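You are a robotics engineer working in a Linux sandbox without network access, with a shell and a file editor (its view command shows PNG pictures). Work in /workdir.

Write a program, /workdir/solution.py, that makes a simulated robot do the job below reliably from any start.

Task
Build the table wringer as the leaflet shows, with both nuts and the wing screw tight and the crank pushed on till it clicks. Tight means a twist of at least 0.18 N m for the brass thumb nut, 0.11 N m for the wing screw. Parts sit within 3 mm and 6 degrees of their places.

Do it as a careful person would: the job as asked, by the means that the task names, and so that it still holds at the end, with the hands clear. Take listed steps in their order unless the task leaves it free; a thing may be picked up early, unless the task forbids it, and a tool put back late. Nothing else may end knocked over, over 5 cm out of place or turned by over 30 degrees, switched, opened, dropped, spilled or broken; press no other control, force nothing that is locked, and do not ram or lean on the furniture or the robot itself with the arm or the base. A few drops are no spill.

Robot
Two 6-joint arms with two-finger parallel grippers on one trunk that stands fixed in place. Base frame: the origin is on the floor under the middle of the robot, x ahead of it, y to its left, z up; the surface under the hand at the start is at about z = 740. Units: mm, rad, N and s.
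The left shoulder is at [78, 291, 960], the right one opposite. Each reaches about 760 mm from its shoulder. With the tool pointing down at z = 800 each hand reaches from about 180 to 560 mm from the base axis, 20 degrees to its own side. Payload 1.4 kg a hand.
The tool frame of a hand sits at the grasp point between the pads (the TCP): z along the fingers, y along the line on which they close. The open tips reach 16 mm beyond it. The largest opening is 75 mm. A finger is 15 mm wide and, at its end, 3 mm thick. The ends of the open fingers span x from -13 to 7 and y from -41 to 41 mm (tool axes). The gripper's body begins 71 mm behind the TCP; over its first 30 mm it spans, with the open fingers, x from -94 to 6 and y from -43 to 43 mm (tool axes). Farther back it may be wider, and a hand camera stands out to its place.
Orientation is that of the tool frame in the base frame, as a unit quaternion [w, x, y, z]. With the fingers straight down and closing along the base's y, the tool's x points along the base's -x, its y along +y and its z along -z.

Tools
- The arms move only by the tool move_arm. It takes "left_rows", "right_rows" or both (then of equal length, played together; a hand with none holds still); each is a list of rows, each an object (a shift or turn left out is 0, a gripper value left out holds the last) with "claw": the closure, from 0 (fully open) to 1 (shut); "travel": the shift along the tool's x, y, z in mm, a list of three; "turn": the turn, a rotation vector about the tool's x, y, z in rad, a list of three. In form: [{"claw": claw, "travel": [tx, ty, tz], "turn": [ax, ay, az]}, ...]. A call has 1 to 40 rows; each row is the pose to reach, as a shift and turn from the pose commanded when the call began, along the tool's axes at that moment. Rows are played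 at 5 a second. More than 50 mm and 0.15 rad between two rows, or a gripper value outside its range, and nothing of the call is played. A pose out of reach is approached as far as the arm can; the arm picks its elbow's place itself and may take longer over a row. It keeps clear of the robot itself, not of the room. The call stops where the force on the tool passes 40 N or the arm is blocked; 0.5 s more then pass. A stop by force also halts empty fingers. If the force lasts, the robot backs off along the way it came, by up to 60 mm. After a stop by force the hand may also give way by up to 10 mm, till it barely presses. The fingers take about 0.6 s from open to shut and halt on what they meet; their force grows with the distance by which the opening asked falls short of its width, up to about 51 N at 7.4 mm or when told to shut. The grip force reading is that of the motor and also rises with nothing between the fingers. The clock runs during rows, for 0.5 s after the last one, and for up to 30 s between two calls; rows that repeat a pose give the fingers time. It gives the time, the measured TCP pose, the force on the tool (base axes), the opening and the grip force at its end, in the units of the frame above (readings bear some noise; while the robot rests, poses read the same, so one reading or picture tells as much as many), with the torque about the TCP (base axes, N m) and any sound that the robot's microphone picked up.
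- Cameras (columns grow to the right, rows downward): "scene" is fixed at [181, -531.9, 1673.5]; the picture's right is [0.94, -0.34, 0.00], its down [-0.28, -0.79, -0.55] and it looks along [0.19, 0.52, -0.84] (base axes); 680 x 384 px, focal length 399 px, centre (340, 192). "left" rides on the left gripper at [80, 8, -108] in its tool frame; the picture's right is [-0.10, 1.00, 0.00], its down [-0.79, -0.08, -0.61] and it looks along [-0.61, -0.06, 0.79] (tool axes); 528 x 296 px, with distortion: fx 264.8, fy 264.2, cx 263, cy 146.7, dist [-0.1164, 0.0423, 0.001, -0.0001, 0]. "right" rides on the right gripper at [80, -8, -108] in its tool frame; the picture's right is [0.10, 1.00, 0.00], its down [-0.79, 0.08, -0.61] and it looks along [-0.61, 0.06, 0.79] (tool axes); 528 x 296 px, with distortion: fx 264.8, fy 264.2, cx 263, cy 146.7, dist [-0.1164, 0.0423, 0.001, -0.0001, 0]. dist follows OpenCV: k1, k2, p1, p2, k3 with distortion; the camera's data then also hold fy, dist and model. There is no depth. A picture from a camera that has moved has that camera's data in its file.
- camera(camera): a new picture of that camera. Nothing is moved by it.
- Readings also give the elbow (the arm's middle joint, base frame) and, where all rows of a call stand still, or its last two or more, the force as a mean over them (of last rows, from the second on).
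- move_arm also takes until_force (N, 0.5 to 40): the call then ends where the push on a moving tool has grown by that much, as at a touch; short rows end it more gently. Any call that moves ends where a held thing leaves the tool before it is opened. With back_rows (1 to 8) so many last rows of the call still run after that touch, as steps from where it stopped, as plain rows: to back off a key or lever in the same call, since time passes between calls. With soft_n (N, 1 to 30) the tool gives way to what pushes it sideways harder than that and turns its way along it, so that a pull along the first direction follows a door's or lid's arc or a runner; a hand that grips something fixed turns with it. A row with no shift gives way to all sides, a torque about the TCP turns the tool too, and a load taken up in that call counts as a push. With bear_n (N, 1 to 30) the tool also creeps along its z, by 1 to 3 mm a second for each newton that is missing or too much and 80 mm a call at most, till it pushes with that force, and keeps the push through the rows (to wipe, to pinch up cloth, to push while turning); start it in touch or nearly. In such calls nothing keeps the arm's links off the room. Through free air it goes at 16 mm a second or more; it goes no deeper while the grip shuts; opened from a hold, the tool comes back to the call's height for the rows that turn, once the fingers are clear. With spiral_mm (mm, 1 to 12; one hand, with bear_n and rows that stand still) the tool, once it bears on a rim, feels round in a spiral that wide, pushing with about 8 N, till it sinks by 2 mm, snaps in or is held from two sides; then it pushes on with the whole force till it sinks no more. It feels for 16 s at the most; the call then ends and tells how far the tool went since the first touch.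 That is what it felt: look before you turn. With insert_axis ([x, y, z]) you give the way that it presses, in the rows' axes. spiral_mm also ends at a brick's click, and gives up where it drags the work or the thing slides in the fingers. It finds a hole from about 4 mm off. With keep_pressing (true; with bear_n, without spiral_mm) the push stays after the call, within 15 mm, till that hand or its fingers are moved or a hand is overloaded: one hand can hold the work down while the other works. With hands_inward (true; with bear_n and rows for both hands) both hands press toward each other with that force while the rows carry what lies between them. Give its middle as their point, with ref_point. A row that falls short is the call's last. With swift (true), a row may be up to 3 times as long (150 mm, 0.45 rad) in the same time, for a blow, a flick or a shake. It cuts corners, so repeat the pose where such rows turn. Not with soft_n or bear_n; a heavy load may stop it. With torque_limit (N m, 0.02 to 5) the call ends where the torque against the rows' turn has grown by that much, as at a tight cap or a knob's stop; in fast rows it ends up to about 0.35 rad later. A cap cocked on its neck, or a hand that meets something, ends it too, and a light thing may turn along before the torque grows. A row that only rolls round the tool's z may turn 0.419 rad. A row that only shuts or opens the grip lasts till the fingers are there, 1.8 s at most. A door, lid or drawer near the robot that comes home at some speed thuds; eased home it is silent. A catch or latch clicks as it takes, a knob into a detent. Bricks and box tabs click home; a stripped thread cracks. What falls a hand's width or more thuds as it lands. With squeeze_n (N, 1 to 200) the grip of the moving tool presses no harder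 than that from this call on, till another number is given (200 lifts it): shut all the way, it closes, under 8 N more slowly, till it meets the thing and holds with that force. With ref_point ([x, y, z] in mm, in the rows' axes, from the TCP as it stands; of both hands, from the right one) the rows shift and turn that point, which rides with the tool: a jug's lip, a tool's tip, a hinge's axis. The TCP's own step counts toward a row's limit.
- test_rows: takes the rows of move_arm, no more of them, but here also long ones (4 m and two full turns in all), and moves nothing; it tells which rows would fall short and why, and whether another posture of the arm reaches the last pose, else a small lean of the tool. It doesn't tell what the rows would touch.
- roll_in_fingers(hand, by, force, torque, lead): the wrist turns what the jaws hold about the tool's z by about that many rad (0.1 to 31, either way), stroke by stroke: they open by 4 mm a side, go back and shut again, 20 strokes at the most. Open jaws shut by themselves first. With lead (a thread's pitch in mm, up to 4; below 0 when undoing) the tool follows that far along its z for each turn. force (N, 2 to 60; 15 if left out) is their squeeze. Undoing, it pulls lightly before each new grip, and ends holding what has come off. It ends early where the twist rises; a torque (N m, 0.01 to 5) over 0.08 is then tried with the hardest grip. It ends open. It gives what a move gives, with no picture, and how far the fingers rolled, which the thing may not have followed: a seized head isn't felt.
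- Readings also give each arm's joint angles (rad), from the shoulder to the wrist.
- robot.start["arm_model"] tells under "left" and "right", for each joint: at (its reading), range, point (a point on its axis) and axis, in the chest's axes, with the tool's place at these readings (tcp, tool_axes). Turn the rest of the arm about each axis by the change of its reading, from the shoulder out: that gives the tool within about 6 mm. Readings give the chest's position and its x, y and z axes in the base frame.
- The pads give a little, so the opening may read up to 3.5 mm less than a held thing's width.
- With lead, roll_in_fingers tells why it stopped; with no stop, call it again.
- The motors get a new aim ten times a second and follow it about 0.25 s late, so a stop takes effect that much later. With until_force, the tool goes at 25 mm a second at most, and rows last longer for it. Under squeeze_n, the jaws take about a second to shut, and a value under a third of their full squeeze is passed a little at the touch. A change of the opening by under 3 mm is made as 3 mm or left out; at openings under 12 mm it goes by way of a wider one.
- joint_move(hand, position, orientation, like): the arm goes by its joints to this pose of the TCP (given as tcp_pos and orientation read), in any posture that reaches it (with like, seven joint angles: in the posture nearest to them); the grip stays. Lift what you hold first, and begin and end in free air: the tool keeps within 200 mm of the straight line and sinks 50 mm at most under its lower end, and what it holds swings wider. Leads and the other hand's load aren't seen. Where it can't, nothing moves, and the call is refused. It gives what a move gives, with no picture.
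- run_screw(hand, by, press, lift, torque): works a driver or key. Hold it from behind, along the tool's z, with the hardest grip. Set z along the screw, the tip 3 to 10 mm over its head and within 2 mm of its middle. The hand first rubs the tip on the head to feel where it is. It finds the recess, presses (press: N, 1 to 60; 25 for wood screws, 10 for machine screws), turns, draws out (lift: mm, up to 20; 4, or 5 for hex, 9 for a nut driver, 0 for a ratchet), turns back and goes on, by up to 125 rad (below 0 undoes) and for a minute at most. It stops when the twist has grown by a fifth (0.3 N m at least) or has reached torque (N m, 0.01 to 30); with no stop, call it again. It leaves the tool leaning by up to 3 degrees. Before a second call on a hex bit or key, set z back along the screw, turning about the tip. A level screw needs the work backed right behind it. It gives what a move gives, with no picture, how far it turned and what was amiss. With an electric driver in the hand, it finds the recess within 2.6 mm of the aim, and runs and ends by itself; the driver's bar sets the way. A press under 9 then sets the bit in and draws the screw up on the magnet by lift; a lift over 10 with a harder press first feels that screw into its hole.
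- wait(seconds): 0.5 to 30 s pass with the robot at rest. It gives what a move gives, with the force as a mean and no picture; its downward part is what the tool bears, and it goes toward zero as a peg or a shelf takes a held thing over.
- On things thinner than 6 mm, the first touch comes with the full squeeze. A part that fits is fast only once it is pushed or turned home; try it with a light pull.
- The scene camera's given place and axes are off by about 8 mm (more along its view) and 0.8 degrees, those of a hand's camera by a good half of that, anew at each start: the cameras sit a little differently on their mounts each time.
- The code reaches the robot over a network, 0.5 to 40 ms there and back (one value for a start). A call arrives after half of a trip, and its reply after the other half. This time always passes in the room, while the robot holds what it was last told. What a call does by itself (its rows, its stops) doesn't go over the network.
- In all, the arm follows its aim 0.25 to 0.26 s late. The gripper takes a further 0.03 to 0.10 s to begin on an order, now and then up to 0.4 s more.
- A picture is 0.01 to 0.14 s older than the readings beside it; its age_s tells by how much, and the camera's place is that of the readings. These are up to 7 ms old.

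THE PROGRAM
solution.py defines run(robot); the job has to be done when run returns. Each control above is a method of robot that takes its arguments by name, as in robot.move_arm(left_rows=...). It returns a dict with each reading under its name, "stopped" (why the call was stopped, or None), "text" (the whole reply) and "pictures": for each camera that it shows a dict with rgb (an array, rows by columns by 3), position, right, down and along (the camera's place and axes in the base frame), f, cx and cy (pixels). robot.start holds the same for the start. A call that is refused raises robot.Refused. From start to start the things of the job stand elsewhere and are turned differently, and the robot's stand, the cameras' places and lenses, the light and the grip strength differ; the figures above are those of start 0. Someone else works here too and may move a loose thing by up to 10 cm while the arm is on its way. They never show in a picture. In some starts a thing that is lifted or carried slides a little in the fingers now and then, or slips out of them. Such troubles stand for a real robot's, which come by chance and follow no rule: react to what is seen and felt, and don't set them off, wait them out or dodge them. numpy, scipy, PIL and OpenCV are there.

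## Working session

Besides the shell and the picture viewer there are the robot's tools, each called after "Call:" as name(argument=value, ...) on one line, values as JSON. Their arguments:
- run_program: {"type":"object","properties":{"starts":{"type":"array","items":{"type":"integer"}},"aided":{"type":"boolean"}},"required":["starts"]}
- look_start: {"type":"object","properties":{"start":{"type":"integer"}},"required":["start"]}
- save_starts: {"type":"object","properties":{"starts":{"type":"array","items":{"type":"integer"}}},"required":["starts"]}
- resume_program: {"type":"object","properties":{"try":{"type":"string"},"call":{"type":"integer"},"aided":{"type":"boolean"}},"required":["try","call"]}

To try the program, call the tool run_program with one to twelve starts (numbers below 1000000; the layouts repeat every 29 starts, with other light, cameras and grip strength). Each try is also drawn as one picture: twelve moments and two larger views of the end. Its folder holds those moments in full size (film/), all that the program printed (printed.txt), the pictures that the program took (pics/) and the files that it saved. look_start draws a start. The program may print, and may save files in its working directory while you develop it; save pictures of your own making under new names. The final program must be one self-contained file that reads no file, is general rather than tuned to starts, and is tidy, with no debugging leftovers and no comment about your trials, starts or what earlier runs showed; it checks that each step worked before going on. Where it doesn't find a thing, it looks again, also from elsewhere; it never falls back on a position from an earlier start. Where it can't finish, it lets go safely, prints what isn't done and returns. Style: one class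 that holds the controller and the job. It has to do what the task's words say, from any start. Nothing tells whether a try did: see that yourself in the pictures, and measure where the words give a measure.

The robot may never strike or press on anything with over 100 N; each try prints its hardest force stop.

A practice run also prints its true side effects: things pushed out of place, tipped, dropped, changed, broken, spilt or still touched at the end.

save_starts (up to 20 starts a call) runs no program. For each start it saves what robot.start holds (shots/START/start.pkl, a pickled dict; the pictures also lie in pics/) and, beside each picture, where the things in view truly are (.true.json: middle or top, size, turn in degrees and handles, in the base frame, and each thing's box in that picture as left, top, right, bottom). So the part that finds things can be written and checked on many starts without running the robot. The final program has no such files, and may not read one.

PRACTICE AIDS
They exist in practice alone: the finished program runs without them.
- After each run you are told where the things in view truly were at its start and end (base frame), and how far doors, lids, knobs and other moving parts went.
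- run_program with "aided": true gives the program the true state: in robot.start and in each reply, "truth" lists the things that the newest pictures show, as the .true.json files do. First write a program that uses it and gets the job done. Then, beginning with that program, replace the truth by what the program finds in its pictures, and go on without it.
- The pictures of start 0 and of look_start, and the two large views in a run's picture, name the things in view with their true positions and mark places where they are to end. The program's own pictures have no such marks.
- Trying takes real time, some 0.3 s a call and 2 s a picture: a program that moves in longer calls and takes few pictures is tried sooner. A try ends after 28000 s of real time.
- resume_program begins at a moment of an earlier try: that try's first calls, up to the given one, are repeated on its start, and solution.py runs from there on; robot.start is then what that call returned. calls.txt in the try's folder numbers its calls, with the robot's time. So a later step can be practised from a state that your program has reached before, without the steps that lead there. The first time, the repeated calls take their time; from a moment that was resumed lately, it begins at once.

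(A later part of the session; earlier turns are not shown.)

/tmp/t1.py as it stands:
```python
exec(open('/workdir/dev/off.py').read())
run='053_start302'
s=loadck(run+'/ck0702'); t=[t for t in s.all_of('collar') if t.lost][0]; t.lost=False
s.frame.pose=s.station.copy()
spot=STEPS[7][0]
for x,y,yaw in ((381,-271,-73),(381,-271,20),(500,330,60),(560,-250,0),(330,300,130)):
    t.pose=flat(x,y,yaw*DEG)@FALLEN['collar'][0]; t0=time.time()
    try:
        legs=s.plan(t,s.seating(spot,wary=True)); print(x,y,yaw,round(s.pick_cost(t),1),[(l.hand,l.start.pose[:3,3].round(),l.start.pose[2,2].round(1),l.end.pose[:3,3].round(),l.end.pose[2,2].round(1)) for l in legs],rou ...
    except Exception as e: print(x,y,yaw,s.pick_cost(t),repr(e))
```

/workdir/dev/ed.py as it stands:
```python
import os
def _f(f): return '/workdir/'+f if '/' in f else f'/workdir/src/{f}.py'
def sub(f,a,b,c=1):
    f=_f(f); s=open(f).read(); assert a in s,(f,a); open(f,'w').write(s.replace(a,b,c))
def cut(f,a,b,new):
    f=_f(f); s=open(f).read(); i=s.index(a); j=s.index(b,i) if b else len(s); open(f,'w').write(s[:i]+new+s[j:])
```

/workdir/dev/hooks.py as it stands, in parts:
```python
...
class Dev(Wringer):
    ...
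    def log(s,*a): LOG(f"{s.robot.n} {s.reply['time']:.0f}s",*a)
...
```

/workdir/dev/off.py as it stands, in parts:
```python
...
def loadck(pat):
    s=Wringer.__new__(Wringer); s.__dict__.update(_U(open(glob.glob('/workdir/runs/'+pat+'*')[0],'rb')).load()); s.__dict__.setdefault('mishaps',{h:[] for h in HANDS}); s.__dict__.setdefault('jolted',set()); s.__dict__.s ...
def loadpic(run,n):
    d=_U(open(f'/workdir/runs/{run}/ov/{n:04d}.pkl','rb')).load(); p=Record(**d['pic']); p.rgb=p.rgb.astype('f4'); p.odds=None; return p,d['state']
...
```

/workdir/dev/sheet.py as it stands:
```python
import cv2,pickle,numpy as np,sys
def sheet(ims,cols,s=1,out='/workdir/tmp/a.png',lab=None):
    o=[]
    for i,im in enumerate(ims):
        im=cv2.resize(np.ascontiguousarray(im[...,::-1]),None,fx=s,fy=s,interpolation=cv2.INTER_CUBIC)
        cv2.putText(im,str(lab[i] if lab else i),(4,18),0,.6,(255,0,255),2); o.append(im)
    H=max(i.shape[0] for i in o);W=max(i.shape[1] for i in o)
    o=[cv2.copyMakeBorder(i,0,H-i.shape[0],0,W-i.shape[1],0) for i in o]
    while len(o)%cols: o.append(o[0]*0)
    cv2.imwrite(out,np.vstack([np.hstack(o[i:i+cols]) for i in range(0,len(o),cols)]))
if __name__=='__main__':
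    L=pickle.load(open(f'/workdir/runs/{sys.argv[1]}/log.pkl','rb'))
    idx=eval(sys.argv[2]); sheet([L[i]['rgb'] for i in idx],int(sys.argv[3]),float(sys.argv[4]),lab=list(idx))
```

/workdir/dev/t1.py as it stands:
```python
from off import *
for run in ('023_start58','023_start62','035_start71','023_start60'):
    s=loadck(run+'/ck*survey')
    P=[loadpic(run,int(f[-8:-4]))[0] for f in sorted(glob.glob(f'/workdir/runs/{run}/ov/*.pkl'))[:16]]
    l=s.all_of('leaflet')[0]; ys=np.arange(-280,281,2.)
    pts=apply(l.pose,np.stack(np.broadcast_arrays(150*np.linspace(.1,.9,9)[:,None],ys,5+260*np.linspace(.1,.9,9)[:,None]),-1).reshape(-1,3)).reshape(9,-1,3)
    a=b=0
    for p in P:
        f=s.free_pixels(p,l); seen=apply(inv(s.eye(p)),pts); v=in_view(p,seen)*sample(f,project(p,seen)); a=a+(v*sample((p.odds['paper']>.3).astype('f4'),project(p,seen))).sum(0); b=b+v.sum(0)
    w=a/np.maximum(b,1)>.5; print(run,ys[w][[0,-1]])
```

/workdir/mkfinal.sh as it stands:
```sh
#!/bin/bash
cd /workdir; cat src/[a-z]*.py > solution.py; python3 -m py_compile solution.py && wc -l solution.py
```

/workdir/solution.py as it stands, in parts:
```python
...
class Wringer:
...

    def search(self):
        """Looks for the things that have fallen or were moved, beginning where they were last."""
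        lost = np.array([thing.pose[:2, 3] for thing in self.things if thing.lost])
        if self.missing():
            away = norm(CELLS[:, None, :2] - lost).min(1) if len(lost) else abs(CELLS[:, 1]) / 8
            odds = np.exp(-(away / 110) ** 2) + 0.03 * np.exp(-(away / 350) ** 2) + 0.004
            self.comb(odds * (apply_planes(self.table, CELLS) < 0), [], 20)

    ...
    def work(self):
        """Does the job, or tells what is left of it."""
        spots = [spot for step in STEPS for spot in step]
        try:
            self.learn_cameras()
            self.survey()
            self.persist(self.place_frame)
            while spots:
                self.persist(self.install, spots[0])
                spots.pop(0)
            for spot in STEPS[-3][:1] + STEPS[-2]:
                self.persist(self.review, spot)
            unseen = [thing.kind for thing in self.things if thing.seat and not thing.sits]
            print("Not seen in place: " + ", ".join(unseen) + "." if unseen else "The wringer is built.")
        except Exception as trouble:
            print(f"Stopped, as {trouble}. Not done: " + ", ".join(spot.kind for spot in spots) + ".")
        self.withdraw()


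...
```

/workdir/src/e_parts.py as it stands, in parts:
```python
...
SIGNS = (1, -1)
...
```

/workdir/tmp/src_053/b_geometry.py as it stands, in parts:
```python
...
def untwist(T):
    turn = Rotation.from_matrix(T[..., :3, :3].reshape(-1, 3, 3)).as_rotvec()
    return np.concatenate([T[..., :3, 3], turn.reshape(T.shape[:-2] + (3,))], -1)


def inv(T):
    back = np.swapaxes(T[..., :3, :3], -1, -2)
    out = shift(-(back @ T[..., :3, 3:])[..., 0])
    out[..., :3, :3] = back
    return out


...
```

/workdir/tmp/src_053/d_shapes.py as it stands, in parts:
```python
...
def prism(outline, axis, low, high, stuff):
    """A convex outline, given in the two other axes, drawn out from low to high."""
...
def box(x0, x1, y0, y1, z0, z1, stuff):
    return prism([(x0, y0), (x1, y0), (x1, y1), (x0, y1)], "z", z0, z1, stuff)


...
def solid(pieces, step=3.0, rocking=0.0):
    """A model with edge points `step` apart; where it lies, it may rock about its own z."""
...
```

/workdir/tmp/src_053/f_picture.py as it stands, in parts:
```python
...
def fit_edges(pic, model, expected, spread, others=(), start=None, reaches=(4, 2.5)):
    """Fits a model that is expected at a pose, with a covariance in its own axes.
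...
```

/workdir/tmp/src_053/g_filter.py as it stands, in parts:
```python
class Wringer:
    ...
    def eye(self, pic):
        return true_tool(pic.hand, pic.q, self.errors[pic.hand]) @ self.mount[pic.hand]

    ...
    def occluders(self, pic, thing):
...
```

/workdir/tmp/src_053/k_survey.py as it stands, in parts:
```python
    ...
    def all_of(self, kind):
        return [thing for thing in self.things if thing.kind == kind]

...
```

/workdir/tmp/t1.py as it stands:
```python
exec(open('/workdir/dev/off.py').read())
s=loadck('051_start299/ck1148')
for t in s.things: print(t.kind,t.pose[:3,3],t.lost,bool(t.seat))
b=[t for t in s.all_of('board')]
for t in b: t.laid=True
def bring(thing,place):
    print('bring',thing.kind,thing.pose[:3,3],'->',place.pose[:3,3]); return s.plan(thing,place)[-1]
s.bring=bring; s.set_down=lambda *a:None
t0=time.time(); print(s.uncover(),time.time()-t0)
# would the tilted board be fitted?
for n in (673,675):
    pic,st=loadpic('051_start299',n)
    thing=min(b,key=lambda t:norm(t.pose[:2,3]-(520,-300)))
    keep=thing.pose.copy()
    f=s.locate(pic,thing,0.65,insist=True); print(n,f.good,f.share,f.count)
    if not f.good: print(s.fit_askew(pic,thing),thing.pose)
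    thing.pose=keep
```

View /workdir/tmp/a.png

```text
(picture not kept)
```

```bash
cd /workdir; cat src/j_plan.py
```

```text
    # -- choosing grips, and ways to bring a part from one place to another ---------------------

    @staticmethod
    def resting(thing, pose, cost=0.0):
        """A place from which a thing is lifted, or on which it is set down."""
        poses = pose @ ALIKE.get(thing.kind, HALF_TURNS)
        return Record(pose=pose, poses=poses, ends=poses, cost=cost, costs=np.zeros(len(poses)),
                      way=np.outer((0, 15, 35, 55), (0, 0, 1)), slack=10, allowed=True, finesse=0, wary=False)

    def headroom(self, thing, poses):
        """The least gap round a thing that is lifted straight from each of some poses."""
        lifts = shift(0, 0, np.arange(22, 100, 22))[:, None] @ poses
        return self.gaps(apply(lifts.reshape(-1, 4, 4), skin(thing.kind, 20)), [thing]).reshape(
            len(lifts), len(poses), -1).min((0, 2))

    def source(self, thing):
        """The place where a thing is now: in the frame, on the table, or there under another."""
        place = self.resting(thing, thing.pose)
        if thing.seat:
            rise = np.linspace(0, thing.seat.free - self.height(thing), 6)
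            place.way, place.slack = np.outer(rise, self.frame.pose[:3, :3] @ thing.seat.axis), 6
        elif self.headroom(thing, thing.pose[None])[0] < 1:
            length, heading = grid(np.arange(20, 141, 20), np.arange(12) * 30 * DEG)
            asides = np.c_[length * np.cos(heading), length * np.sin(heading), 0 * length + 6]
            way = apply(shift(asides[:, None] * np.linspace(0.2, 1, 5)[:, None]).reshape(-1, 4, 4)
                        @ thing.pose, skin(thing.kind, 20))
            room = self.gaps(way, [thing]).reshape(len(asides), -1).min(1)
            best = np.argmax(np.minimum(room, 3) + np.minimum(
                self.headroom(thing, shift(asides) @ thing.pose), 12) / 2 - length / 100)
            place.way = np.r_[np.outer((0, 0.3), asides[best]), asides[best] + place.way]
        elif min(norm((thing.pose[:3, 3] - shoulder(hand))[:2]) for hand in HANDS) > 560:
            place.way = place.way[:3]
        return place

    def seating(self, spot, wary=False):
        """The place of a part in the frame; a wary hand also seeks a good view of the frame."""
        pose, axis = self.frame.pose @ spot.pose, self.frame.pose[:3, :3] @ spot.axis
        swings = np.arange(-90, 91, 10) * DEG
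        turns = {"screw": ANY_TURN, "crank": spin("x", swings)}.get(
            spot.kind, ALIKE.get(spot.kind, HALF_TURNS))
        k, drop, slant = grid(range(len(turns)), spot.drops, spot.slants)
        poses = shift(np.outer(drop, axis)) @ pose @ spin("x", slant) @ turns[k]
        costs = 4 * swings[k] ** 2 if spot.kind == "crank" else drop / 45 + 15 * abs(slant - spot.slants[0])
        way = np.outer(np.linspace(0, spot.free, int(spot.free / 18) + 2), axis)
        allowed = abs(GRIPS["screw"].tilts) <= 50 if spot.kind == "screw" else True
        return Record(pose=pose, poses=poses, ends=pose @ turns[k], cost=0.0, costs=costs, way=way,
                      slack=6, allowed=allowed, finesse=5, wary=wary and spot.kind != "crank")

    @staticmethod
    def backed(tools, mm):
        """Tool poses drawn back square to the fingers' closing: upward, unless they lie flat."""
        across = tools[..., :3, 1]
        way = np.where(abs(across[..., 2:]) > 0.9, -tools[..., :3, 2], (0, 0, 1) - across * across[..., 2:])
        return shift(mm * unit(way)) @ tools

    def raised(self, hand, tool, mm):
        """A tool pose drawn back upward; where the arm can't keep its attitude, it leans outward."""
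        tool = self.backed(tool, mm)
        tips = apply(tool, (0, 0, 16))
        axis = np.cross(unit((tips - shoulder(hand)) * (1, 1, 0)), (0, 0, 1))
        leaning = about(tips, twist(np.outer(np.arange(0, 36, 5) * DEG, np.r_[0, 0, 0, axis]))) @ tool
        return leaning[np.argmax(np.minimum(self.reach(hand, leaning), 0.05))]

    def poor_view(self, hand, tools, thing):
        """A cost for tool poses from which the camera sees little of the frame, sees it flatly, or
        can't see the thing in the fingers."""
        x, y, z = np.moveaxis(apply(inv(tools @ self.mount[hand]) @ self.frame.pose, LANDMARKS), -1, 0)
        seen = (abs(x) < z) & (abs(y) < 0.55 * z) & (y < np.maximum(abs(x) - 0.15 * z, 0))
        tilt = -np.arcsin(tools[..., 2, 0]) / DEG
        sight = apply(tools, np.linspace((0, 0, 12), self.mount[hand][:3, 3], 12)[2:])
        return (2.5 * np.maximum(1 - seen.mean(-1) / 0.35, 0) + 2.5 * (np.maximum(tilt - 5, 0) / 25) ** 2
                + 3 * (self.gaps(sight, [thing]).min(1) < 5))

    def shunned(self, hand, tools):
        """A cost for tool poses like those at which something has gone wrong before."""
        cost = np.zeros(tools.shape[:-2])
        for tool in self.mishaps[hand]:
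            miss = tools - tool
            cost += 3 * np.maximum(1 - norm(miss[..., :3, 3]) / 60 - norm(norm(miss[..., :3, :3])) / 1.2, 0)
        return cost

    def rate(self, thing, place, exact=True):
        """Finds what each grip costs at a place, for each hand, and in which of its poses."""
        grip, kept = grips_for(thing), (thing.pose, thing.hand)
        thing.pose, thing.hand = place.pose, None
        drop = norm(place.poses[:, :3, 3] - place.ends[:, :3, 3])[:, None]
        share = np.maximum(1 - drop / np.maximum(norm(place.way), 1e-6), 0)
        tools = (shift(share[..., None] * place.way) @ place.poses[:, None])[:, None] @ grip.poses[:, None]
        costs = []
        for hand in HANDS:
            ends = np.stack([tools[:, :, 0], tools[:, :, -1], self.backed(tools[:, :, 0], 35)])
            q, margin = self.posture(hand, ends)
            margin, bend = margin.min(0), q[..., 2].min(0) - FOREARM_BEND
            cost = np.where((margin > 0.01) & place.allowed, place.costs[:, None] + grip.costs / 2
                            + 2 * np.maximum(1 - margin / 0.2, 0) ** 2 + POOR * (margin < 0.04)
                            + place.finesse * np.maximum(1 - bend / 0.95, 0) ** 1.5
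                            + self.shunned(hand, tools[:, :, 0]), np.inf)
            if place.wary:
                cost[cost < np.inf] += self.poor_view(hand, tools[cost < np.inf, -2], thing)
            if exact:
                self.add_clearance(hand, thing, tools, cost, grip.width + place.slack)
            else:
                low = apply(tools[:, :, 0], hand_balls(hand, round(grip.width))[::3, :3])[..., 2].min(-1)
                cost[low < TABLE + 2] = np.inf
            costs.append(cost)
        thing.pose, thing.hand = kept
        place.rated, place.best, place.exact = np.min(costs, 1), np.argmin(costs, 1), exact
        return place

    def add_clearance(self, hand, thing, tools, cost, opening):
        """Adds a cost for lack of room, wherever that may decide between the poses of a grip.

        A roller can't be shifted beforehand, so as a last resort a finger may graze its cradle."""
        done, graze = np.zeros(cost.shape, bool), 3 * ("roller" in thing.kind)
        while True:
            best = cost.argmin(0), np.arange(cost.shape[1])
            todo = ~done[best] & np.isfinite(cost[best])
            if not todo.any():
                return
            pick = best[0][todo], best[1][todo]
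            paths = np.concatenate([tools[pick], *(self.backed(tools[pick][:, :1], mm)
                                                   for mm in (15, 35))], 1)
            gap = self.clearance(hand, paths[:, 0], opening, [thing], alone=True)
            gap[self.clearance(hand, paths[:, 0], opening, alone=True) < 1 - graze] = -FAR
            clear = gap > -0.5 - graze
            if clear.any():
                rest = self.clearance(hand, paths[clear, 1:].reshape(-1, 4, 4), opening, [thing], alone=True)
                gap[clear] = np.minimum(gap[clear], rest.reshape(clear.sum(), -1).min(1))
            cost[pick] += np.where(gap > -0.5 - graze, 3 * np.maximum(1 - gap / 7, 0) ** 2 + POOR * (gap < 1.5),
                                   np.inf)
            done[pick] = True

    def pick_cost(self, thing):
        return self.rate(thing, self.source(thing)).rated.min()

    def holds_of(self, thing, sort, hand):
        """The better rough holds of one sort that a hand has, each as its cost, the hand and its pose."""
        ground = thing.pose @ inv(LYING.get(thing.kind, np.eye(4)))
        if toppled(thing):
            ground = flat(*apply(thing.pose, thing.model.middle)[:2], yaw_of(thing.pose @ inv(lying_of(thing))))
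        tools, found = ground @ sort.poses, []
        margin = self.reach(hand, np.stack([tools, self.backed(tools, 35)])).min(0)
        costs = sort.costs + 3 * np.maximum(1 - margin / 0.12, 0) ** 2 + self.shunned(hand, tools)
        order = np.argsort(np.where(margin > 0.01, costs, np.inf))[:(margin > 0.01).sum()]
        for chunk in np.array_split(order, len(order) // 150 + 1):
            if len(chunk) and len(found) < 80:
                gaps = np.min([self.clearance(hand, self.backed(tools[chunk], mm), sort.width, alone=True)
                               for mm in (0, 15, 35)], 0)
                found += [(costs[k] + 3 * max(1 - gap / 7, 0) ** 2, hand, tools[k])
                          for k, gap in zip(chunk, gaps) if gap > 1]
        return found

    def tug_ways(self, thing, sort, hand, tool, lift):
        """The better shifts along the table that a roughly held thing has room for."""
        length, heading = grid(np.arange(30, 241, 30), np.arange(24) * 15 * DEG)
        ways = np.c_[length * np.cos(heading), length * np.sin(heading), 0 * length]
        steps = shift(ways[:, None] * np.r_[1:9, 8][:, None] / 8 + np.outer(np.arange(9) < 8, (0, 0, lift)))
        points = apply(thing.pose, skin(thing.kind, 16))
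        room = self.gaps(apply(steps, points).reshape(-1, len(points), 3), [thing]).min(1).reshape(-1, 9)
        now, away = self.gaps(points[None], [thing]).min(), norm(steps[..., :3, 3])
        good = (room > np.minimum(now - 2 + away / 10, 18)).all(1) & (room[:, -1] > 15)
        good &= apply_planes(self.table, apply(steps[:, -1], points)).max(1) < -10
        good &= self.reach(hand, steps @ tool).min(1) > 0.01
        if sort.manner == "shove":
            good &= (ways @ thing.pose[:3, :3] @ sort.way > 0.92 * length) & (length < 130)
        xy = apply(steps[:, -1] @ thing.pose, thing.model.middle)[:, :2]
        wish = np.maximum(abs(norm(xy - shoulder(hand)[:2]) - 370) - 90, 0) / 25 + length / 150 + lift / 18
        wish += np.maximum(260 - xy[:, 0], 0) / 20 - np.minimum(room[:, -1], 45) / 30
        wish += self.shunned(hand, steps[:, -1] @ tool)
        order, found = np.argsort(np.where(good, wish, np.inf))[:good.sum()], []
        for k in order:
            if len(found) < 12:
                gap = self.clearance(hand, steps[k] @ tool, sort.width, [thing], alone=True)
                if (gap > np.minimum(away[k] / 10, 6)).all():
                    found.append(Record(cost=wish[k], way=ways[k], up=np.array([0, 0, lift]),
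                                        sort=sort, hand=hand, tool=tool))
        return found

    def tug_choices(self, thing):
        """The ways in which a thing can be moved by the best rough hold of each sort."""
        for sort in () if thing.seat else TUGS.get(thing.kind, ()):
            holds, tried = [hold for hand in HANDS for hold in self.holds_of(thing, sort, hand)], []
            for cost, hand, tool in sorted(holds, key=lambda hold: hold[0]):
                if len(tried) < 5 and all(norm((tool - other)[:3, :3].ravel()) > 0.3 for other in tried):
                    tried.append(tool)
                    ways = [way for lift in ((0,) if thing.model.radius > 70 else (7, 55))
                            for way in self.tug_ways(thing, sort, hand, tool, lift)]
                    for way in ways:
                        way.cost += cost / 3
                        yield way
                    if ways:
                        break

    def handy(self, thing, soon=False):
        """Whether a hand can get hold of a thing; if it is to be soon, after one rough shift at most."""
        return np.isfinite(self.pick_cost(thing)) or any(
            not soon or np.isfinite(self.cost_there(thing, way.way)) for way in self.tug_choices(thing))

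    def cost_there(self, thing, way):
        """What picking a thing up would cost once it has been shifted."""
        kept, thing.pose = thing.pose, shift(way) @ thing.pose
        cost, thing.pose = self.pick_cost(thing), kept
        return cost

    def free_spots(self, thing, keep_clear=(), room=22, spacing=30, lying=None):
        """Poses on the table where a thing has room, with the room that it has there."""
        lying = lying_of(thing) if lying is None else lying
        folds = folds_of(thing.kind, lying)
        turns = np.arange(0, 2 * np.pi / folds - 0.01, spacing * DEG) if folds else [0]
        x, y, yaw = grid(np.arange(190, 640, spacing), np.arange(-600, 601, spacing), turns)
        poses = flat(x, y, yaw) @ shift(-apply(lying, thing.model.middle) * (1, 1, 0)) @ lying
        points = apply(lying, skin(thing.kind, 20)) * (1, 1, 0) + (0, 0, 8)
        points = apply(poses @ inv(lying), np.unique(points.round(), axis=0))
        gap = np.minimum(self.gaps(points, [thing]), 10 - apply_planes(self.table, points)).min(1)
        for frames, zone in keep_clear:
            for frame in frames:
                gap = np.minimum(gap, outside(apply(inv(frame), points), zone).min(1) - 5)
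        good = gap > room
        if good.any():
            good[good] = self.headroom(thing, poses[good]) > min(room, 15)
        return poses[good], gap[good]

    def stopovers(self, thing, room=22, spacing=30, lying=None):
        """Places on which a thing may be set down to be gripped anew."""
        poses, gap = self.free_spots(thing, (), room, spacing, lying)
        xy = apply(poses, thing.model.middle)[:, :2]
        spans = np.array([norm(xy - shoulder(hand)[:2]) for hand in HANDS])
        places, taken, toll = [], np.zeros(len(poses), bool), 0.5 if self.movable(thing) else POOR / 2
        for wish in (spans.max(0), abs(spans[0] - 330), spans.max(0), abs(spans[1] - 330)) * 3:
            if not taken.all():
                k = np.argmin(np.where(taken, np.inf, wish - 2 * np.minimum(gap, 45)))
                here = (norm(xy - xy[k]) < 1) & ~taken
                places += [self.resting(thing, pose, toll + max(22 - size, 0) / 4)
                           for pose, size in zip(poses[here], gap[here])]
                taken |= norm(xy - xy[k]) < 50
        return places

    def chain(self, thing, places):
        """The cheapest way from the first of some places to the second: its cost and its legs."""
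        while True:
            rated = np.array([place.rated.ravel() + place.cost for place in places])
            legs = rated[:, None] + rated + 2
            costs, before = dijkstra(legs.min(-1), indices=0, return_predecessors=True)
            if before[1] < 0:
                return np.inf, []
            chain = [1]
            while chain[0]:
                chain.insert(0, before[chain[0]])
            if all(places[k].exact for k in chain):
                break
            for k in chain:
                if not places[k].exact:
                    self.rate(thing, places[k])
        found = []
        for a, b in zip(chain, chain[1:]):
            side, k = np.unravel_index(legs[a, b].argmin(), places[a].rated.shape)
            found.append(Record(hand=HANDS[side], grip=grips_for(thing).poses[k], cost=legs[a, b].min(),
                                start=places[a], first=places[a].best[side, k],
                                end=places[b], last=places[b].best[side, k]))
        return costs[1], found

    def plan(self, thing, goal, direct=False):
        """The legs (hand, grip, from, to) that bring a thing to a place at the least cost."""
        places = [self.rate(thing, self.source(thing)), self.rate(thing, goal)]
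        if not np.isfinite(goal.rated).any():
            raise Setback(f"the place of the {thing.kind} is out of reach")
        cost, legs = self.chain(thing, places)
        ways, rounds = [lying_of(thing)], [(4.6 + goal.wary, 22, 30), (2 * POOR, 9, 15)]
        if toppled(thing):
            ways, rounds = ways + [np.eye(4)] + FALLEN[thing.kind][:int(thing.pose[2, 2] < -0.7)], rounds[:1]
        for enough, room, spacing in () if direct else rounds:
            if cost > enough:
                places += [self.rate(thing, place, False)
                           for way in ways for place in self.stopovers(thing, room, spacing, way)]
                cost, legs = self.chain(thing, places)
        if not legs:
            raise Setback(f"no grips lead the {thing.kind} to its place")
        return legs
```

```bash
cd /workdir; export OMP_NUM_THREADS=1; sed -i 's/^s.frame.pose=s.station.copy()/s.frame.pose=flat(413,-18,225*DEG)/' /tmp/t1.py; python3 /tmp/t1.py &
cat > /tmp/t2.py <<'E'
exec(open('/workdir/dev/off.py').read())
# upright spring: shares with old and new thickness in a good run
run='052_start300'
s=loadck(run+'/ck00')
def shape(th,w=6):
    bow=((0, 20.6), (20, 19.2), (45, 13.6), (80, 8.3), (117.8, 8.3))
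    pieces = [box(q * (117.8-th), q * 117.8, -w, w, 0, bow[-1][1]-th, "blue") for q in SIGNS]
    pieces += [prism([(q * a, b), (q * c, d), (q * c, d - th), (q * a, b - th)], "y", -w, w, "blue") for q in SIGNS for (a, b), (c, d) in zip(bow, bow[1:])]
    return solid(pieces)
import re
for run in ('052_start300','052_start301','052_start303'):
    ns=sorted({int(m) for m in re.findall(r'(?:load|meas) (\d+) spring',open(f'runs/{run}/log.txt').read())})
    R=[]
    for n in ns[-9:]:
        try: p,st=loadpic(run,n)
        except Exception: continue
        s.things=st['things']; s.errors=st['errors']; s.cov=st['cov']; s.mount=st['mount']; t=s.all_of('spring')[0]
        T=inv(st['mount'][p.hand])@t.held if t.hand==p.hand else inv(s.eye(p))@t.pose
        fs=[fit_edges(p,shape(th),T,np.diag([2,2,2,.0005,.0005,.0005]),s.occluders(p,t),reaches=(5,3,2.5)) for th in (2.5,4)]
        R.append([n,bool(t.hand),fs[0].share,fs[1].share,*untwist(inv(fs[0].T)@fs[1].T)[:3]])
    print(np.array(R,float))
E
python3 /tmp/t2.py; wait
```

```text
[[ 59.     0.     1.     1.     0.     0.     0.  ]
 [496.     0.     0.97   0.97   0.     0.     0.  ]
 [501.     1.     1.     1.     0.     0.     0.  ]
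 [503.     1.     1.     1.     0.     0.     0.  ]
 [508.     0.     0.94   0.94   0.     0.     0.  ]
 [512.     0.     0.98   0.98  -0.05  -0.03   0.06]
 [517.     1.     1.     1.     0.     0.     0.  ]
 [519.     1.     0.91   0.91   0.     0.     0.  ]
 [524.     1.     0.99   0.99   0.     0.     0.  ]]
[[ 47.     0.     0.98   0.98   0.     0.     0.  ]
 [ 52.     1.     1.     1.     0.     0.     0.  ]
 [ 55.     1.     0.95   0.95   0.     0.     0.  ]
 [ 60.     0.     1.     1.     0.     0.     0.  ]
 [541.     0.     1.     1.     0.     0.     0.  ]
 [546.     1.     0.99   0.99   0.02  -0.02   0.01]
 [549.     1.     1.     1.     0.01  -0.02  -0.02]
 [553.     1.     1.     1.     0.01  -0.02  -0.01]]
[[ 59.     0.     0.67   0.66  -0.05  -0.03   0.17]
 [488.     0.     0.74   0.82  -0.03   0.     0.02]
 [493.     1.     1.     1.    -0.02   0.     0.04]
 [495.     1.     1.     1.     0.01   0.03   0.  ]
 [500.     0.     0.96   0.97  -0.04  -0.     0.07]
 [504.     0.     0.95   0.93  -0.03   0.02  -0.02]
 [509.     1.     1.     1.    -0.01  -0.03  -0.03]
 [511.     1.     0.95   0.93   0.01  -0.02   0.02]
 [517.     1.     1.     0.99  -0.01  -0.02   0.01]]
381 -271 -73 0.7 [('right', array([ 390., -268.,  750.]), np.float64(0.0), array([331., -77., 932.]), np.float64(1.0))] 0.3
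381 -271 20 1.6 [('right', array([ 378., -263.,  750.]), np.float64(0.0), array([ 430., -234.,  750.]), np.float64(0.0)), ('right', array([ 430., -234.,  750.]), np.float64(0.0), array([331., -77., 932.]), np.float64(1.0))] 2.8
500 330 60 2.6 [('left', array([492., 335., 750.]), np.float64(0.0), array([345., 507., 750.]), np.float64(0.0)), ('left', array([345., 507., 750.]), np.float64(0.0), array([331., -77., 932.]), np.float64(1.0))] 3.5
560 -250 0 inf Setback('no grips lead the collar to its place')
330 300 130 1.6 [('left', array([323., 294., 750.]), np.float64(0.0), array([345., 507., 750.]), np.float64(0.0)), ('left', array([345., 507., 750.]), np.float64(0.0), array([331., -77., 932.]), np.float64(1.0))] 3.0
```

```bash
cd /workdir; grep -n "print(" src/*.py; sed -n 1,60p src/g_filter.py; cat src/a_head.py src/z_run.py; grep -n -i -E "#.*(start|trial|run\b|layout|debug)|\"\"\".*(start|trial|run\b|layout|debug)" src/*.py
```

```text
src/n_job.py:460:                print(f"Setback: {setback}.")
src/n_job.py:481:                print(f"The {hand} hand stays where it is: {setback}.")
src/n_job.py:496:            print("Not seen in place: " + ", ".join(unseen) + "." if unseen else "The wringer is built.")
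src/n_job.py:498:            print(f"Stopped, as {trouble}. Not done: " + ", ".join(spot.kind for spot in spots) + ".")
class Wringer:
    """The controller of both arms, and the job."""

    def __init__(self, robot):
        self.robot, self.reply = robot, robot.start
        count = len(ARM_SPREAD)
        self.cov = np.diag(np.tile(ARM_SPREAD ** 2, 2))
        self.arm_slot = {"left": slice(0, count), "right": slice(count, 2 * count)}
        self.errors = {hand: ARM_USUAL.copy() for hand in HANDS}
        self.seen_at = {hand: np.zeros(6) for hand in HANDS}
        self.order = {hand: self.reading(hand) for hand in HANDS}
        self.opening = dict.fromkeys(HANDS, OPEN)
        self.load, self.mishaps = dict.fromkeys(HANDS), {hand: [] for hand in HANDS}
        self.mount, self.given, self.lens = {}, {}, {}
        self.things, self.frame, self.table, self.clicked = [], None, None, False
        self.bearable, self.station, self.vain = POOR, None, 0
        self.jolted, self.knocks, self.shaken = set(), [], False
        self.random = np.random.default_rng(0)

    # -- what is known: the errors of the arms and the places of the things --------------------

    def add_thing(self, kind, pose, spread=(8.0, 0.1)):
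        thing = thing_at(kind, pose)
        thing.slot = len(self.cov)
        self.cov = np.pad(self.cov, (0, 3))
        self.things.append(thing)
        self.doubt(thing, *spread)
        return thing

    def doubt(self, thing, mm, rad):
        """Keeps the thing's pose as a guess that is only this good."""
        slot = slice(thing.slot, thing.slot + 3)
        self.cov[slot] = self.cov[:, slot] = 0
        self.cov[slot, slot] = np.diag([mm ** 2, mm ** 2, rad ** 2])

    def follows(self, things):
        """How the filter's state changes when these things shift and turn with the frame."""
        G = np.zeros((len(self.cov), 3))
        for thing in things:
            x, y = (thing.pose - self.frame.pose)[:2, 3]
            G[thing.slot:thing.slot + 3] = (1, 0, -y), (0, 1, x), (0, 0, 1)
        return G

    def loosen(self, thing, mm, rad):
        """Allows for a thing having moved a little; the frame takes its parts along."""
        if thing is self.frame:
            G = self.follows([t for t in self.things if t.seat or t is thing])
        else:
            G = np.eye(len(self.cov))[:, thing.slot:thing.slot + 3]
        self.cov += G * np.square((mm, mm, rad)) @ G.T

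    def attach(self, thing, spot, pose):
        """From now on a part's place is known as well as the frame's, but for its play."""
        thing.seat, thing.pose = spot, pose
        self.doubt(thing, 0, 0)
        A = np.eye(len(self.cov))
        A[:, self.frame.slot:self.frame.slot + 3] += self.follows([thing])
        self.cov = A @ self.cov @ A.T
        self.loosen(thing, 0.8, 0.8 / thing.model.radius)

"""Builds the table wringer with two soft arms and their hand cameras.

Every part has a solid model. Models are fitted to the edges in the pictures, and one Kalman
filter keeps both the places of the things and the errors of the arms. Grips and paths are
chosen by checking reach and clearance against the same models. Units are mm, rad, N and s.
"""
import re
from contextlib import suppress
from functools import lru_cache
from itertools import product
from types import SimpleNamespace as Record

import cv2
import numpy as np
from scipy.ndimage import map_coordinates
from scipy.sparse.csgraph import dijkstra
from scipy.spatial.transform import Rotation

DEG = np.pi / 180
TABLE = 740.0
HANDS = ("left", "right")
SIDE = {"left": 1, "right": -1}
OTHER = {"left": "right", "right": "left"}
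OPEN = 75.0


class Setback(Exception):
    """A step went wrong, and may be tried again."""




def run(robot):
    Wringer(robot).work()
```

```bash
cd /workdir; cat > /tmp/e.py <<'E'
from ed import *
sub('n_job','''print(f"Setback: {setback}.")''','''self.say(f"Setback: {setback}.")''')
sub('n_job','''print(f"The {hand} hand stays''','''self.say(f"The {hand} hand stays''')
sub('n_job','''print("Not seen in place''','''self.say("Not seen in place''')
sub('n_job','''print(f"Stopped, as''','''self.say(f"Stopped, as''')
sub('n_job','''                spots.pop(0)
''','''                self.say(f"The {spots.pop(0).kind} is in its place.")
''')
sub('n_job','''    def search(self):''','''    def say(self, text):
        print(f"{self.reply['time']:5.0f} s  {text}", flush=True)

    def search(self):''')
E
PYTHONPATH=dev python3 /tmp/e.py; grep -n "self.reply *=" src/*.py; grep -n "'time'\|\"time\"" dev/hooks.py | head -3; ./mkfinal.sh; python3 -c "
import solution; print('ok')"; cp solution.py tmp/solution_B2.py; cp -r src tmp/src_B2; rm -rf runs/04[013]_start*/ov; df -h . | tail -1; free -m
```

```text
src/g_filter.py:5:        self.robot, self.reply = robot, robot.start
src/i_motion.py:5:            self.reply = getattr(self.robot, control)(**arguments)
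33:    def log(s,*a): LOG(f"{s.robot.n} {s.reply['time']:.0f}s",*a)
135:    if robot.start['time']>0: ck=min(CK,key=lambda f:abs(_U(open(f,'rb')).load()['reply']['time']-robot.start['time']))
136:    assert ck or robot.start['time']==0
3174 solution.py
ok
/dev/vda        252G   19G   63G  23% /
               total        used        free      shared  buff/cache   available
Mem:            3984         429        3087          13         729        3555
Swap:              0           0           0
```

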